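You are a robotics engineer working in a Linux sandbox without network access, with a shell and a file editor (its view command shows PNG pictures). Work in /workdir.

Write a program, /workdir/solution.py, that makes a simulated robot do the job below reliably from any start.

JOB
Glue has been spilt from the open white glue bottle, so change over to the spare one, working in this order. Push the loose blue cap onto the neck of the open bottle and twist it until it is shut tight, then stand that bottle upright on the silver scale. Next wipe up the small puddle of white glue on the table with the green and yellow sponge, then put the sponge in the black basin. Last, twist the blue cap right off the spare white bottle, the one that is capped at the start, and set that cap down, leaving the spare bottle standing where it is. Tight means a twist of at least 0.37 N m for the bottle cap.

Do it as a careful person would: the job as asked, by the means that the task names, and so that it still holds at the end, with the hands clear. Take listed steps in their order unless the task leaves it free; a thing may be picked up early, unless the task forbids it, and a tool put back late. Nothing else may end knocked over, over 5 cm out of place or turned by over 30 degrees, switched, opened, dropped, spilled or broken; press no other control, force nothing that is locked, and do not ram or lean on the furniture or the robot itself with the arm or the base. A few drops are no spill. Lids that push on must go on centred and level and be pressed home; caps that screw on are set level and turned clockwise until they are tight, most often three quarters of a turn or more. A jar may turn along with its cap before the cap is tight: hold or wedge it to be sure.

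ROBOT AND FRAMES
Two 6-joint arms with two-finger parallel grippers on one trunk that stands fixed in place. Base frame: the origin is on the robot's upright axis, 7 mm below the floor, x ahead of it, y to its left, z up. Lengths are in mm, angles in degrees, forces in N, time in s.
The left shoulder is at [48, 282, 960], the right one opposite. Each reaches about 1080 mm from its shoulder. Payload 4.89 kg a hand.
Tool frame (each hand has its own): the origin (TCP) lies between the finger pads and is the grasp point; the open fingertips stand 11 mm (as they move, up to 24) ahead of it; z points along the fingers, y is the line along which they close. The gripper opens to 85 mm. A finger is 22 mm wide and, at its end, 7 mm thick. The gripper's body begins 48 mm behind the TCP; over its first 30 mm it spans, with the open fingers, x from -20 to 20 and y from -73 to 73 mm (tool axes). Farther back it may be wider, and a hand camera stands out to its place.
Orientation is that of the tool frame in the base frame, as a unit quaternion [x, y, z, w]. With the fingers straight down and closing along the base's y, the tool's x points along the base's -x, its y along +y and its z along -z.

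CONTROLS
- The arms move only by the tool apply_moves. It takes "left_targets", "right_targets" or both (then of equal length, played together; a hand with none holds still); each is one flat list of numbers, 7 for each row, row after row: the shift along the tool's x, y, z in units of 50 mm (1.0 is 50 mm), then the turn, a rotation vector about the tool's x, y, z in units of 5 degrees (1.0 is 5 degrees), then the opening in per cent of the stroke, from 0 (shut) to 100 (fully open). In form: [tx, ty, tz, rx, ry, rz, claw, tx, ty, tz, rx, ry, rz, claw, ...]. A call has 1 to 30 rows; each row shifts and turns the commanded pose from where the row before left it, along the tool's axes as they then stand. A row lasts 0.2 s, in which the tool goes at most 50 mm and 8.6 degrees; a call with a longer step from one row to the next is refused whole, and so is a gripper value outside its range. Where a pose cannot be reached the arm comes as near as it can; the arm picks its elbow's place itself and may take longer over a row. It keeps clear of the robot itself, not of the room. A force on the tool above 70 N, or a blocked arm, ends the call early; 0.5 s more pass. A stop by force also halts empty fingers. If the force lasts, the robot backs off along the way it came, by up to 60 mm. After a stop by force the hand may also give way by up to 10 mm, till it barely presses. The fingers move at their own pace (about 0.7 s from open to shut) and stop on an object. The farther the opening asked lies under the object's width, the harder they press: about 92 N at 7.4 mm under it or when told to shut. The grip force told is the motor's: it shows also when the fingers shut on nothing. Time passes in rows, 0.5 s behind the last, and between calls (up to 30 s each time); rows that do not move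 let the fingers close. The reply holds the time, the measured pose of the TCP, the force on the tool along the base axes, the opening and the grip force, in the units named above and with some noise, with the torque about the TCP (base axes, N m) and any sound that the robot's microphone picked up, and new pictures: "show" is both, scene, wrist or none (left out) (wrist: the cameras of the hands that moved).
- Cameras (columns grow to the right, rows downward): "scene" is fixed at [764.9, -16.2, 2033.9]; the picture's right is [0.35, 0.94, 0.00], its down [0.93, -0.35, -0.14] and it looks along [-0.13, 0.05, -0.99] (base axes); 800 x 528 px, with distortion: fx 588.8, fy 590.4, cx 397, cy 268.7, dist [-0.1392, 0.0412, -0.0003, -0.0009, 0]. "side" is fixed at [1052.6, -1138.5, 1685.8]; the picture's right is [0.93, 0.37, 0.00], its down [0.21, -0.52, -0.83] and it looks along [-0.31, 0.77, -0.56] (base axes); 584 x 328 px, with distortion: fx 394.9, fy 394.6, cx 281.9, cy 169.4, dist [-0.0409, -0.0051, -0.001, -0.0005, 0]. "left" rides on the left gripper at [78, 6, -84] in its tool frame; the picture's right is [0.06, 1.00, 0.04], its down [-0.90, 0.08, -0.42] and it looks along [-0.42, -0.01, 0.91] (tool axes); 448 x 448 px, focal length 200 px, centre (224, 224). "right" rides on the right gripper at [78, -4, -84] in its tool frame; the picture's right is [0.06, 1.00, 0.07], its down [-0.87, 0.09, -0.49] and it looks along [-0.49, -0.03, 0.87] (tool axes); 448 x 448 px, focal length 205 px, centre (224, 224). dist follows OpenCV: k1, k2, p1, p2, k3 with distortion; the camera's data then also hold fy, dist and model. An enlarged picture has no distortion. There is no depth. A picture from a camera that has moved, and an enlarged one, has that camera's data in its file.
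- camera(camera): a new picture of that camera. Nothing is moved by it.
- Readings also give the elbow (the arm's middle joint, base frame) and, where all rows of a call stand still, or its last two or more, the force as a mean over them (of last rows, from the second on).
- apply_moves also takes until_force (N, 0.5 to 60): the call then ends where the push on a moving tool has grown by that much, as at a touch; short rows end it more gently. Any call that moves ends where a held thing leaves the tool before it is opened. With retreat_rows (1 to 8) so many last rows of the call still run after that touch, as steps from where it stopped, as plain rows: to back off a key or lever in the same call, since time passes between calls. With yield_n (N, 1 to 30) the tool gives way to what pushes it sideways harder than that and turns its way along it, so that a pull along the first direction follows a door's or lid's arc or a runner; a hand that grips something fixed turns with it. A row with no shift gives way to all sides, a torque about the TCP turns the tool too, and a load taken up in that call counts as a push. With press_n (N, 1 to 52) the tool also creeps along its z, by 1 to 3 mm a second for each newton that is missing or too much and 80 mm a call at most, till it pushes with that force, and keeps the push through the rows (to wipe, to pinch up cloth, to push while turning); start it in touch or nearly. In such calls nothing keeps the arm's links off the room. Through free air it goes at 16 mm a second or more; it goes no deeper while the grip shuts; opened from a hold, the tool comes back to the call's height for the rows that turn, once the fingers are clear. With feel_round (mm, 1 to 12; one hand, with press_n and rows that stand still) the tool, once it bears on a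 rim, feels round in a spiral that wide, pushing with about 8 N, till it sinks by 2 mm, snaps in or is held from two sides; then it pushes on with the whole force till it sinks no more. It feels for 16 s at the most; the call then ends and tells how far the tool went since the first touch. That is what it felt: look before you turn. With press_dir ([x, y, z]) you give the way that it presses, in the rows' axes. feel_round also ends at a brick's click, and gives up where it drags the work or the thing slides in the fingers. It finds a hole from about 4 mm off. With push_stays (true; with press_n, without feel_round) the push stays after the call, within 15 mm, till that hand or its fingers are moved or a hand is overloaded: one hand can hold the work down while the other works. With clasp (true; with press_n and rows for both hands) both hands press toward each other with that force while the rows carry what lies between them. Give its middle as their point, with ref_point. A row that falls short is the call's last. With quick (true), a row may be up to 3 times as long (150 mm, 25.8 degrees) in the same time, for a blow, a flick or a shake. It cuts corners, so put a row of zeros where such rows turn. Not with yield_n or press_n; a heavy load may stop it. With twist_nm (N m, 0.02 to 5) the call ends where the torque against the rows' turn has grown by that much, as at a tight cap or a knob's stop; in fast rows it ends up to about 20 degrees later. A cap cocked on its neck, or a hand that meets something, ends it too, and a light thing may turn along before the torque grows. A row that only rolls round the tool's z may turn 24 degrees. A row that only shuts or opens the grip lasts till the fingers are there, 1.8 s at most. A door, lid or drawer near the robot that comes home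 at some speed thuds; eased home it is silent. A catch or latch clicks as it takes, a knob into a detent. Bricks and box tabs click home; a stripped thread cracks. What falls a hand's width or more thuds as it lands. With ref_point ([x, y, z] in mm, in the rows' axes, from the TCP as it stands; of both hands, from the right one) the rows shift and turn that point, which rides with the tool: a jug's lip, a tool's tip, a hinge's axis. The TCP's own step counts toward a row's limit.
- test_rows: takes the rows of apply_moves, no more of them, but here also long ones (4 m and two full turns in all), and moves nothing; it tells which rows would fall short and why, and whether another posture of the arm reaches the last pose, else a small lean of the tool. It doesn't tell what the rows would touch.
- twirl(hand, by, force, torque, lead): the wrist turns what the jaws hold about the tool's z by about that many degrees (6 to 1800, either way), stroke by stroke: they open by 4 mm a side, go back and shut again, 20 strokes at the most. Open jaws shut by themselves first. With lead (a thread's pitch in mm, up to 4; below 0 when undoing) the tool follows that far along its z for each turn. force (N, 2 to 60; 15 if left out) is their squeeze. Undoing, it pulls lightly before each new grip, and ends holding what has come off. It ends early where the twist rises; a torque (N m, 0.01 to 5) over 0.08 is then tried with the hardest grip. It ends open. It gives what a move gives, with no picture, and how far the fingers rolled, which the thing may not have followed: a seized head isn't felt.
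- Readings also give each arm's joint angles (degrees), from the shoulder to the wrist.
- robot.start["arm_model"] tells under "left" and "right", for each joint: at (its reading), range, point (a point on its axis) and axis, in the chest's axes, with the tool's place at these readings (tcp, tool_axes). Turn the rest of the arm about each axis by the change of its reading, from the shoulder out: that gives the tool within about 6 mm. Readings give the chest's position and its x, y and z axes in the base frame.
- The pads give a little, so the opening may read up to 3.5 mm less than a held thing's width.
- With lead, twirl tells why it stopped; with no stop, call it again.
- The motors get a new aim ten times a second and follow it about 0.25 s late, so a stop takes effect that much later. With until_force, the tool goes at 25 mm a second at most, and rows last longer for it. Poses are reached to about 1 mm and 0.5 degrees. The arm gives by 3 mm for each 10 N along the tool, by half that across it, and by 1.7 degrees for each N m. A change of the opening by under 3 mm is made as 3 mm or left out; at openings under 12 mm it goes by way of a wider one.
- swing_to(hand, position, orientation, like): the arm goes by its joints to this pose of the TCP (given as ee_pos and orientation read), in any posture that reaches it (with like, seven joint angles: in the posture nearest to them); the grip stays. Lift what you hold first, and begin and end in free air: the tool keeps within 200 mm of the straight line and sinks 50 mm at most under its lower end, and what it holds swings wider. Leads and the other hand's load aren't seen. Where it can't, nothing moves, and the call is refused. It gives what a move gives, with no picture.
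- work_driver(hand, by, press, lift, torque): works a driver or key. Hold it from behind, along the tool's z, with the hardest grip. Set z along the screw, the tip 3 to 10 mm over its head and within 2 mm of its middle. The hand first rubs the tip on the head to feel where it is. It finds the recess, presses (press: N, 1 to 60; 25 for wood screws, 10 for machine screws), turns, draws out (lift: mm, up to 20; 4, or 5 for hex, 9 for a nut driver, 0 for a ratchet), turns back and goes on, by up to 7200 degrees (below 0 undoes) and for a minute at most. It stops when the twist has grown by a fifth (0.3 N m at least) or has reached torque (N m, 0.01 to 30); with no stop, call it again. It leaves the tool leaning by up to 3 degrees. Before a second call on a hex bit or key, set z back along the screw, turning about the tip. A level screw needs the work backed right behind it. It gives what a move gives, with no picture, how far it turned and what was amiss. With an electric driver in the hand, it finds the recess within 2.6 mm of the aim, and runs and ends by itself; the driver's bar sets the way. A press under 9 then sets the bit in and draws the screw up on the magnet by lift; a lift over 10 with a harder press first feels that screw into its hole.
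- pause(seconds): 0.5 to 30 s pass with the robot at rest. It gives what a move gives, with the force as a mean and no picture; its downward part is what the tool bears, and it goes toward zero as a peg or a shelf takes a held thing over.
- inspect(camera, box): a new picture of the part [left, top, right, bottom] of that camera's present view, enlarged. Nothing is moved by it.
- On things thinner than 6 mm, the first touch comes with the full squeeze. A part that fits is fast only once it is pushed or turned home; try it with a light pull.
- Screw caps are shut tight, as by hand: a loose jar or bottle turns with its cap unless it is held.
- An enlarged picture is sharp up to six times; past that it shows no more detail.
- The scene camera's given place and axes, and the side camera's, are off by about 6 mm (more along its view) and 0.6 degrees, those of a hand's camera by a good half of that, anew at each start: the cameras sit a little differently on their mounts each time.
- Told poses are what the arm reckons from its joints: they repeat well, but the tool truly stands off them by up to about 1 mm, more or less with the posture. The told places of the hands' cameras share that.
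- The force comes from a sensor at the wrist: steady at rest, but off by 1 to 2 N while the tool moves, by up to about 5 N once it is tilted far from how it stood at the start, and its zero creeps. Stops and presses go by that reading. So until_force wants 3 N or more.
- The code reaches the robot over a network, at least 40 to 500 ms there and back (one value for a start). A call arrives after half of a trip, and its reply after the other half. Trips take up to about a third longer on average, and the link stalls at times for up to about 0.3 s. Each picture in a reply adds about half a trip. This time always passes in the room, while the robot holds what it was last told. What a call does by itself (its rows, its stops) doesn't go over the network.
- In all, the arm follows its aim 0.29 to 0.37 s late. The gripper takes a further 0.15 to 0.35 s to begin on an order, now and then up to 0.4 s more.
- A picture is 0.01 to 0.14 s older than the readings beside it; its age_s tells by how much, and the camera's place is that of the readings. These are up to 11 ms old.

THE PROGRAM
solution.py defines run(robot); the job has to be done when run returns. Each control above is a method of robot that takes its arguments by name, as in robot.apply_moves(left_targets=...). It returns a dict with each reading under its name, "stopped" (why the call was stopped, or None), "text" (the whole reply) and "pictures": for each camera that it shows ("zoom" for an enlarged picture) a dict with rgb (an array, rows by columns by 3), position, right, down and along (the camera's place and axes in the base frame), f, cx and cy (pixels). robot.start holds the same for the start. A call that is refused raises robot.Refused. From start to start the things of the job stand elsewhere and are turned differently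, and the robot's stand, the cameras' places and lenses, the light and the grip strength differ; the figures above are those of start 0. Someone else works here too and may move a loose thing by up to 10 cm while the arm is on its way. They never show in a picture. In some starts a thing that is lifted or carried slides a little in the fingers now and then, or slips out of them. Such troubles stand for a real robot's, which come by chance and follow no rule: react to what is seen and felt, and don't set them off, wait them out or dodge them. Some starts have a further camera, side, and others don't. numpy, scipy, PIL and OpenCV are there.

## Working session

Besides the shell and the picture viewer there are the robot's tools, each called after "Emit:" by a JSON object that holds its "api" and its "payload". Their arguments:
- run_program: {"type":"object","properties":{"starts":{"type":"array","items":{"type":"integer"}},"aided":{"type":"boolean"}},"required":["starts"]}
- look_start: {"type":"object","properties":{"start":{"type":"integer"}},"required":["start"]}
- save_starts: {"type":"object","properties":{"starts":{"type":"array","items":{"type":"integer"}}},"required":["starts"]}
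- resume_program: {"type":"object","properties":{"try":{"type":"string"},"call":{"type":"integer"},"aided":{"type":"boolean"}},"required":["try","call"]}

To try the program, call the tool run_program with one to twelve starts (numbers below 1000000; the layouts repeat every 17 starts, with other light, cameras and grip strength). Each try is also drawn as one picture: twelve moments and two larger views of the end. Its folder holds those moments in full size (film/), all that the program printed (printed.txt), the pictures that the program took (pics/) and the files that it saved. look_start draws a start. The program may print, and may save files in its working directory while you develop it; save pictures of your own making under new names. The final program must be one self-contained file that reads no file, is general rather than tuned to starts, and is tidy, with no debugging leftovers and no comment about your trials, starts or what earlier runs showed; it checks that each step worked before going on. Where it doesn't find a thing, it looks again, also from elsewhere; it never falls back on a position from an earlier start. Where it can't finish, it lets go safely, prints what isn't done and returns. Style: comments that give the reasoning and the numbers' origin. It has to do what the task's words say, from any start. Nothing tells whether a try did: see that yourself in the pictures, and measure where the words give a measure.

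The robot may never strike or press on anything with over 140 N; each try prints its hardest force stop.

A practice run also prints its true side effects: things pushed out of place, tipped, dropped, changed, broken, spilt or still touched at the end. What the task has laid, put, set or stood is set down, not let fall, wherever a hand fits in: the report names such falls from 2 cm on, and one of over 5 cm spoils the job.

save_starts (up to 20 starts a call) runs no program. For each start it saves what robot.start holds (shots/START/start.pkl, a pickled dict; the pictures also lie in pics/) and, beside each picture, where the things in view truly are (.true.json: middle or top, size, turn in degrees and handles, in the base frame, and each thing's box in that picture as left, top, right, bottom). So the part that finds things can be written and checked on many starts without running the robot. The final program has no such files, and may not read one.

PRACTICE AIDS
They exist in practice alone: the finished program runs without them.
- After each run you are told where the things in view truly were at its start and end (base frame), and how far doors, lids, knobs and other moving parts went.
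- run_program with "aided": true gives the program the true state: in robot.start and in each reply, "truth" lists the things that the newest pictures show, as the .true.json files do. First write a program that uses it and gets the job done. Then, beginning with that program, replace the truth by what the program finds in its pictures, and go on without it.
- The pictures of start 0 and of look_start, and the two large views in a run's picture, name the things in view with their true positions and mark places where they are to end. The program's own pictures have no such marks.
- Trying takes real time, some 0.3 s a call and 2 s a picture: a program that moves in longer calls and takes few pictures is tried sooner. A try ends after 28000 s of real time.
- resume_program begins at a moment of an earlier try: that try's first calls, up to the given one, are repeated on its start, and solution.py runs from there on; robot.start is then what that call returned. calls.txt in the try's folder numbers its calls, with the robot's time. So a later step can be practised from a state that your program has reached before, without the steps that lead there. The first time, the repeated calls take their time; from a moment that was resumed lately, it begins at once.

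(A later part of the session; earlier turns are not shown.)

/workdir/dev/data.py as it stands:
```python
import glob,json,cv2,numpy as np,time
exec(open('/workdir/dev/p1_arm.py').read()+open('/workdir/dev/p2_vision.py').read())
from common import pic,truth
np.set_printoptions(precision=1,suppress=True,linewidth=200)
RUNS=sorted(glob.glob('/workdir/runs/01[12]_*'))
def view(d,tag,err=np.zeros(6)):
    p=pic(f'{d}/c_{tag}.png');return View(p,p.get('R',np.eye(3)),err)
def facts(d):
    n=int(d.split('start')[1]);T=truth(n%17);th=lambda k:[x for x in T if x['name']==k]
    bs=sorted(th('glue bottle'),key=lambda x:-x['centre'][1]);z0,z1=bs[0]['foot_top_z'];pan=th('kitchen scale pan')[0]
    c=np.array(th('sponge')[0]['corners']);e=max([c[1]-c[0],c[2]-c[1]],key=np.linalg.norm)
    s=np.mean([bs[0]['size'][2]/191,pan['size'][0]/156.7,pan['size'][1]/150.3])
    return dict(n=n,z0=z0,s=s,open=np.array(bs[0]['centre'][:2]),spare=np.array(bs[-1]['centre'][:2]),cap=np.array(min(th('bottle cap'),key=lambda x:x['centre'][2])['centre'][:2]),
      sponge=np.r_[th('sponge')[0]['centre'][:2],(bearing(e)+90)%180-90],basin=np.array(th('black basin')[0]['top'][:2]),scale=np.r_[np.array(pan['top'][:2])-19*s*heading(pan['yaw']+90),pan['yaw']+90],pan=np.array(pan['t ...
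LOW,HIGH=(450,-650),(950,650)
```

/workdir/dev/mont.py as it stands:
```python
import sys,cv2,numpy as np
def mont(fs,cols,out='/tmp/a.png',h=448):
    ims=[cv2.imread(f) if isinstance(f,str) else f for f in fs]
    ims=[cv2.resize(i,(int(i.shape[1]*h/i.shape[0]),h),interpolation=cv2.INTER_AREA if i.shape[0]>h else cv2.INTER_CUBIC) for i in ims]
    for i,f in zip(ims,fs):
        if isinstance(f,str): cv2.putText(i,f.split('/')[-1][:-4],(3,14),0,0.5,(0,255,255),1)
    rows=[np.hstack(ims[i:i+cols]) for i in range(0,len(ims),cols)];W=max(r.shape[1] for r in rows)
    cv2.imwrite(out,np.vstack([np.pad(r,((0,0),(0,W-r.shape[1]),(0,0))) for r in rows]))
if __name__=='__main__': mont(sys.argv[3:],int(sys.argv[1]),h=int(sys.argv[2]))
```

```bash
cd /workdir && cat dev/lib0.py && cat dev/t1.py dev/t2.py && ls runs/010_start0 runs/012_start19 && cat runs/010_start0/printed.txt | tail -30
```

```text
import numpy as np, cv2, pickle, json
from scipy.spatial.transform import Rotation as Rot
np.set_printoptions(precision=1,suppress=True,linewidth=200)
UP=np.array([0,0,1.])
def down(yaw=0.,lean=0.):
    return Rot.from_euler('z',yaw,degrees=True).as_matrix()@Rot.from_euler('y',-lean,degrees=True).as_matrix()@np.diag([-1.,1,-1])
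def level(az,pitch):
    a,p=np.radians([az,pitch]);z=np.array([np.cos(a)*np.cos(p),np.sin(a)*np.cos(p),-np.sin(p)])
    y=np.array([np.sin(a),-np.cos(a),0]);return np.column_stack([np.cross(y,z),y,z])
class Model:
    def __init__(s,start,side):
        m=start['arm_model'][side];A=np.array(start['chest axes']).T;o=np.array(start['chest position'])
        s.at=np.array(m['at']);s.rng=np.array(m['range']);s.pt=np.array(m['point'])@A.T+o;s.ax=np.array(m['axis'])@A.T
        s.tcp=A@m['tcp']+o;s.R=A@np.array(m['tool_axes']).T
    def fk(s,q):
        R=np.eye(3);t=np.zeros(3);P=[];Ax=[]
        for p,a,d in zip(s.pt,s.ax,np.radians(np.array(q)-s.at)):
            P.append(R@p+t);Ax.append(R@a)
            r=Rot.from_rotvec(a*d).as_matrix();t=t+R@(p-r@p);R=R@r
        return R@s.tcp+t,R@s.R,np.array(P),np.array(Ax)
    def ik(s,p,R,q):
        q=np.array(q,float)
        for i in range(60):
            t,r,P,A=s.fk(q);e=np.r_[(p-t)/300,Rot.from_matrix(R@r.T).as_rotvec()]
            if np.abs(e).max()<1e-3: return q
            J=np.c_[np.cross(A,t-P)/300,A].T
            d=J.T@np.linalg.solve(J@J.T+1e-3*np.eye(6),e);q+=np.degrees(d*min(1,0.4/np.abs(d).max()))
        return None
class Rig:
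    def __init__(s,robot):
        s.r=robot;s.last=dict(robot.start);s.open={h:min(100,robot.start[h+'_finger_gap']/0.85) for h in('left','right')}
    def call(s,name,**kw):
        r=getattr(s.r,name)(**kw);s.last.update(r);return r
    def pos(s,h): return np.array(s.last[h+'_ee_pos'])
    def R(s,h): return Rot.from_quat(s.last[h+'_orientation']).as_matrix()
    def move(s,h,p=None,R=None,step=40,turn=8,gap=None,**kw):
        p0,R0=s.pos(h),s.R(h);p=p0 if p is None else np.array(p,float);R=R0 if R is None else R
        if gap is not None: s.open[h]=float(np.clip(gap/0.85,0,100))
        rv=Rot.from_matrix(R0.T@R).as_rotvec();n=max(1,int(np.ceil(max(np.linalg.norm(p-p0)/step,np.degrees(np.linalg.norm(rv))/turn))))
        rows=[[*((R0@Rot.from_rotvec(rv*i/n).as_matrix()).T@(p-p0)/n/50),*(np.degrees(rv)/n/5),s.open[h]] for i in range(n)]
        for i in range(0,n,30):
            r=s.call('apply_moves',**{h+'_targets':[float(x) for row in rows[i:i+30] for x in row]},**kw)
            if r['stopped']: print('STOP',r['stopped']);break
        return r
    def still(s,h,n=1,gap=None,**kw):
        if gap is not None: s.open[h]=float(np.clip(gap/0.85,0,100))
        return s.call('apply_moves',**{h+'_targets':[0,0,0,0,0,0,s.open[h]]*n},**kw)
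    def swing(s,h,p,R,like=None):
        kw={} if like is None else {'like':[float(x) for x in like]}
        return s.call('swing_to',hand=h,position=[float(x) for x in p],orientation=[float(x) for x in Rot.from_matrix(R).as_quat()],**kw)
    def pic(s,c): return s.call('camera',camera=c)['pictures'][c]
    def say(s,tag,h):
        l=s.last;print(tag,h,'t',l['time_s'],'p',l[h+'_ee_pos'],'F',l[h+'_force'],'M',l[h+'_moment'],'gap',l[h+'_finger_gap'],l[h+'_finger_force'],'q',l[h+'_joint angles'],l.get('stopped'))
def extra(r):
    return [l for l in r['text'].split('\n') if not l.startswith(('left_','right_','chest','time_s'))]
def things(t,name): return [x for x in t if x['name']==name]
from data import *
df=lambda a,b:None if a is None else np.round(a-b).astype(int)
for d in RUNS:
    F=facts(d);z0,s=F['z0'],F['s'];sc=view(d,'scene');V=[sc,view(d,'parkleft'),view(d,'parkright')]
    z=find_table(V,LOW,HIGH);s1=(z-7)/812
    print(F['n'],'cap',df(find_cap(V,z+10,s1,LOW,HIGH),F['cap']),df(find_cap(V,z+184*s1,s1,LOW,HIGH),F['spare']),'scale',df(find_scale(sc,z,s1,LOW,(1000,750)),F['scale']),'%.2f'%find_scale.score,end=' ')
    for h,k,lo,hi,r in(('left','open',171.5,173.5,COLLAR_R),('right','spare',171.5,CAPPED_H,CAP_R)):
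        S=[]
        for i in range(4):
            v=view(d,f'{h}{i}');f=find_blue(v,F[k],30,z+lo*s1,z+hi*s1,r*s1,ring=h=='left',slack=.2)
            if f: S.append((v,f[1]))
        e,c,m=calibrate(S,F[k],z+lo*s1,z+hi*s1,r*s1,30)
        print(h[0],len(S),e[:3],c[:2]-F[k],'dz %.1f s %.3f m %.2f'%(z+(lo+hi)/2*s1+c[2]-z0-(lo+hi)/2*s,c[3]*s1/s,m),end=' ')
        if h=='left':
            s2=c[3]*s1;z2=z+172.5*(s1-s2)+c[2];f=find_blue(view(d,'cap',e),F['cap'],30,z2,z2+17*s2,CAP_R*s2);print('cap',f and f[0]-F['cap'],end=' ')
    print()
from data import *
from mont import mont
ims=[]
for d in RUNS:
    F=facts(d);z0,s=F['z0'],F['s'];V=[view(d,t) for t in('scene','parkleft','parkright')]
    V[0].remount(np.r_[F['open']-find_mouth(V[0],z0,s,LOW,HIGH),0,0,0,0])
    print(F['n'],find_puddle(V,z0,LOW,HIGH),'%.2f'%find_puddle.score[0],find_puddle.score[1][0],'%.2f'%find_puddle.score[1][1],end=' | ')
    for v in V: print(find_puddle([v],z0,LOW,HIGH),'%.2f %.2f'%(find_puddle.score[0],find_puddle.score[1][1]),end=' ')
    print()
    p,b=bare_table(V[0],z0,LOW,HIGH);im=np.clip(p.rgb[...,::-1]*200,0,255).astype(np.uint8);im[b==0]//=2;im[b>40,0]=0;ims.append(im)
mont(ims[:9],3,h=170)
runs/010_start0:
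calls.txt
film
film.png
pics
printed.txt
solution.py

runs/012_start19:
c_basin.json
c_basin.png
c_cap.json
c_cap.png
c_left0.json
c_left0.png
c_left1.json
c_left1.png
c_left2.json
c_left2.png
c_left3.json
c_left3.png
c_parkleft.json
c_parkleft.png
c_parkright.json
c_parkright.png
c_right0.json
c_right0.png
c_right1.json
c_right1.png
c_right2.json
c_right2.png
c_right3.json
c_right3.png
c_scale.json
c_scale.png
c_scene.json
c_scene.png
c_sponge.json
c_sponge.png
calls.txt
film
film.png
pics
printed.txt
solution.py
t_basin.json
t_cap.json
t_left0.json
t_left1.json
t_left2.json
t_left3.json
t_parkleft.json
t_parkright.json
t_right0.json
t_right1.json
t_right2.json
t_right3.json
t_scale.json
t_scene.json
t_sponge.json
[(-66.8, 0.0), (-74.5, 0.02), (-82.6, 0.03), (-86.4, 0.03), (-90.6, 0.03), (-92.5, 0.06), (-94.6, 0.07), (-96.6, 0.08), (-98.6, 0.1), (-99.4, 0.08), (-100.6, 0.09), (-101.5, 0.1), (-102.6, 0.09), (-103.4, 0.09), (-104.3, 0.24), (-104.9, 0.52), (-105.3, 0.71), (-106.0, 0.99), (-106.4, 1.16), (-107.0, 1.45), (-107.6, 1.65), (-108.2, 1.91), (-108.9, 2.1), (-109.8, 2.03), (-110.9, 1.94), (-113.1, 1.86), (-115.5, 1.77), (-117.5, 1.7), (-119.1, 1.93), (-120.9, 2.13)]
```

View /workdir/start0/pics/000_scene.png

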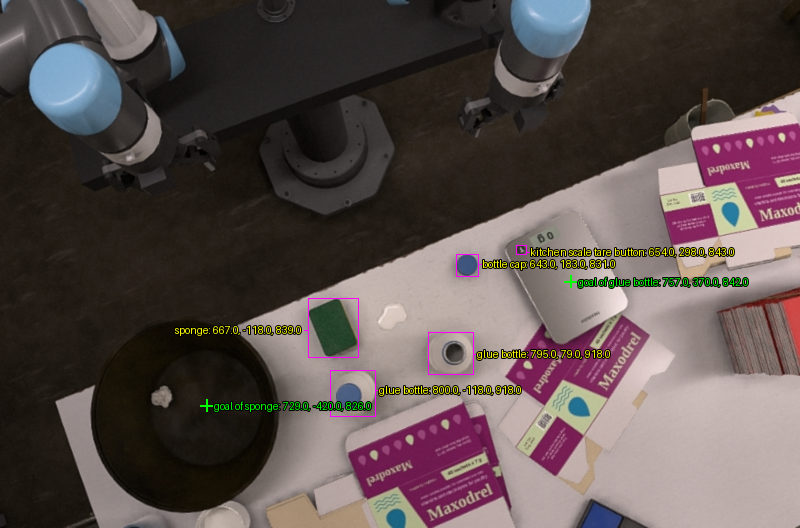

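View /workdir/start0/pics/000_side.png

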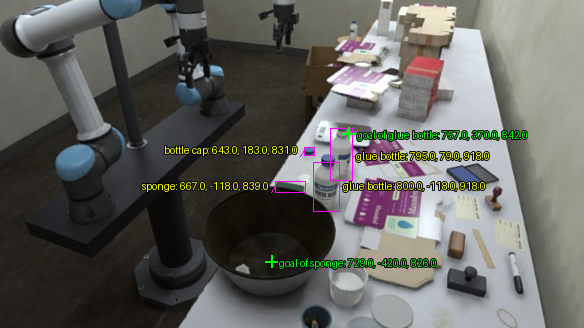

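```bash
cd /workdir && for i in 005 009 010; do echo "== $i"; awk '/^def things/{f=1;next} f' runs/${i}_start0/solution.py; done; python3 - <<'E'
import sys;sys.path.insert(0,'dev')
from data import *
from common import truth
for n in range(17):
    F=facts(f'start{n}');print(n,'z%d s%.2f'%(F['z0'],F['s']),*[f"{k}{np.round(F[k]).astype(int).tolist()}" for k in('open','spare','cap','sponge','basin','scale')])
E
```

```text
== 005
def run(robot):
    g=Rig(robot);L='left';Rr='right';g.open[Rr]=70/.85
    def tr(tag):
        r=robot.camera(camera='side');print(tag,[(x['centre'],x['yaw'],x['tilt']) for x in r['truth'] if x['name'] in('glue bottle','bottle cap') and x['centre'][1]>0])
    g.still(L,1,gap=0);g.still(Rr,1,gap=66);g.say('hold',Rr)
    g.move(L,[795,79,1043],down(150));g.say('pre',L)
    r=g.still(L,3,press_n=12,feel_round=4);print(extra(r)[1:2]);tr('  ')
    for i in range(10):
        r=g.call('apply_moves',left_targets=[0,0,0,0,0,8/5,0]*4,press_n=8,twist_nm=0.5);l=g.last
        print(i,l['time_s'],l['left_ee_pos'],l['left_force'],l['left_moment'][2],l['right_moment'][2],l['left_joint angles'][6],extra(r)[1:])
        if i%3==0 or r['stopped']: tr(' ')
        if r['stopped']:break
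    r=g.call('twirl',hand=L,by=720,force=20,torque=0.55,lead=3);g.say('twirl',L);g.say('',Rr);print(extra(r));tr('twirled')
    g.pic(L)
    print('.'*1500)
== 009
def run(robot):
    g=Rig(robot);L='left';Rr='right';g.open[Rr]=44/.85;g.call('pause',seconds=0.5)
    z0=822
    def look(tag):
        g.move(Rr,g.pos(Rr)+[0,0,30]);g.move(Rr,[780,0,z0+170],down());
        c=robot.inspect(camera=Rr,box=[110,0,330,180])['pictures']['zoom'];cv2.imwrite(f'w_{tag}.png',c['rgb'][...,::-1])
    def land(x,y):
        g.move(Rr,[x,y,z0+55],down());g.move(Rr,[x,y,z0+41],step=5);g.still(Rr,6,press_n=8)
    def stroke(y0,y1,x=0,step=4):
        land(682+x,-4+y0);g.move(Rr,g.pos(Rr)+[0,y1-y0,0],step=step,press_n=8);g.move(Rr,g.pos(Rr)+[0,0,18])
    stroke(60,0);stroke(-60,0);look('0')
    stroke(35,0);stroke(-35,0);look('1')
    stroke(35,0);stroke(-35,0);look('2')
    for k in '345':
        land(682,-4)
        for d in(45,-90,90,-90,45): g.move(Rr,g.pos(Rr)+[0,d,0],step=9,press_n=8)
        look(k)
    for cam,box in(('scene',[0,0,800,528]),('scene',[250,220,650,420]),('right',[0,0,448,448]),('right',[0,0,448,260])):
        try:
            c=robot.inspect(camera=cam,box=box)['pictures']['zoom'];print(cam,c['rgb'].shape,c['f'],c['cx'],c['cy'],c['along'],list(c))
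        except robot.Refused as e: print(e)
== 010
def run(robot):
    g=Rig(robot);out=[]
    for a in [8,8,8,4,4,2,2,2,2,1,1,1,1,1,1,1,1,1,1,1,1,1,1,1,1,2,2,2,2,2]:
        r=g.call('apply_moves',left_targets=[0,0,4/360*a/50,0,0,a/5,0]);l=g.last
        out.append((l['left_joint angles'][6],l['left_moment'][2],*extra(r)[1:]))
    print(out)
0 z822 s1.00 open[795, 79] spare[800, -118] cap[643, 183] sponge[667, -118, 3] basin[729, -420] scale[738, 368, 7]
1 z816 s1.00 open[740, 214] spare[809, -71] cap[636, 249] sponge[693, -99, 28] basin[709, -346] scale[754, 405, 10]
2 z717 s0.87 open[690, 164] spare[709, -101] cap[611, 209] sponge[578, -70, -31] basin[642, -331] scale[724, 315, -11]
3 z719 s0.88 open[699, 129] spare[660, -154] cap[604, 151] sponge[708, -15, 84] basin[606, -379] scale[678, 283, 1]
4 z806 s1.00 open[814, 275] spare[798, -15] cap[637, 306] sponge[668, -61, -39] basin[741, -299] scale[720, 485, 4]
5 z801 s0.99 open[717, 201] spare[798, -134] cap[621, 217] sponge[662, -88, 46] basin[711, -373] scale[696, 372, 9]
6 z817 s1.00 open[735, 92] spare[755, -54] cap[583, 269] sponge[648, -42, -10] basin[686, -318] scale[661, 464, 0]
7 z788 s0.96 open[773, 96] spare[658, -137] cap[649, 141] sponge[753, -60, -80] basin[624, -442] scale[744, 302, 12]
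8 z815 s0.99 open[757, 46] spare[746, -67] cap[640, 237] sponge[604, -76, 85] basin[659, -381] scale[729, 395, -20]
9 z809 s1.00 open[760, 207] spare[685, -81] cap[586, 241] sponge[543, -89, -79] basin[635, -347] scale[669, 427, 18]
10 z718 s0.87 open[684, 193] spare[763, -58] cap[591, 216] sponge[656, -78, -1] basin[695, -314] scale[663, 365, -7]
11 z799 s0.98 open[725, 167] spare[769, -75] cap[626, 228] sponge[638, -100, 75] basin[681, -368] scale[730, 415, 12]
12 z772 s0.96 open[753, 113] spare[809, -153] cap[654, 161] sponge[699, -178, -30] basin[701, -429] scale[752, 340, -1]
13 z730 s0.91 open[703, 271] spare[765, 103] cap[620, 273] sponge[650, -1, -42] basin[685, -259] scale[710, 422, -15]
14 z800 s0.98 open[775, 118] spare[720, -139] cap[632, 199] sponge[597, -93, -5] basin[654, -391] scale[732, 373, 3]
15 z713 s0.88 open[795, 252] spare[764, 119] cap[635, 267] sponge[650, -7, -4] basin[697, -250] scale[708, 448, 21]
16 z717 s0.88 open[819, 177] spare[764, -62] cap[679, 206] sponge[658, -102, 23] basin[723, -326] scale[773, 337, 4]
```

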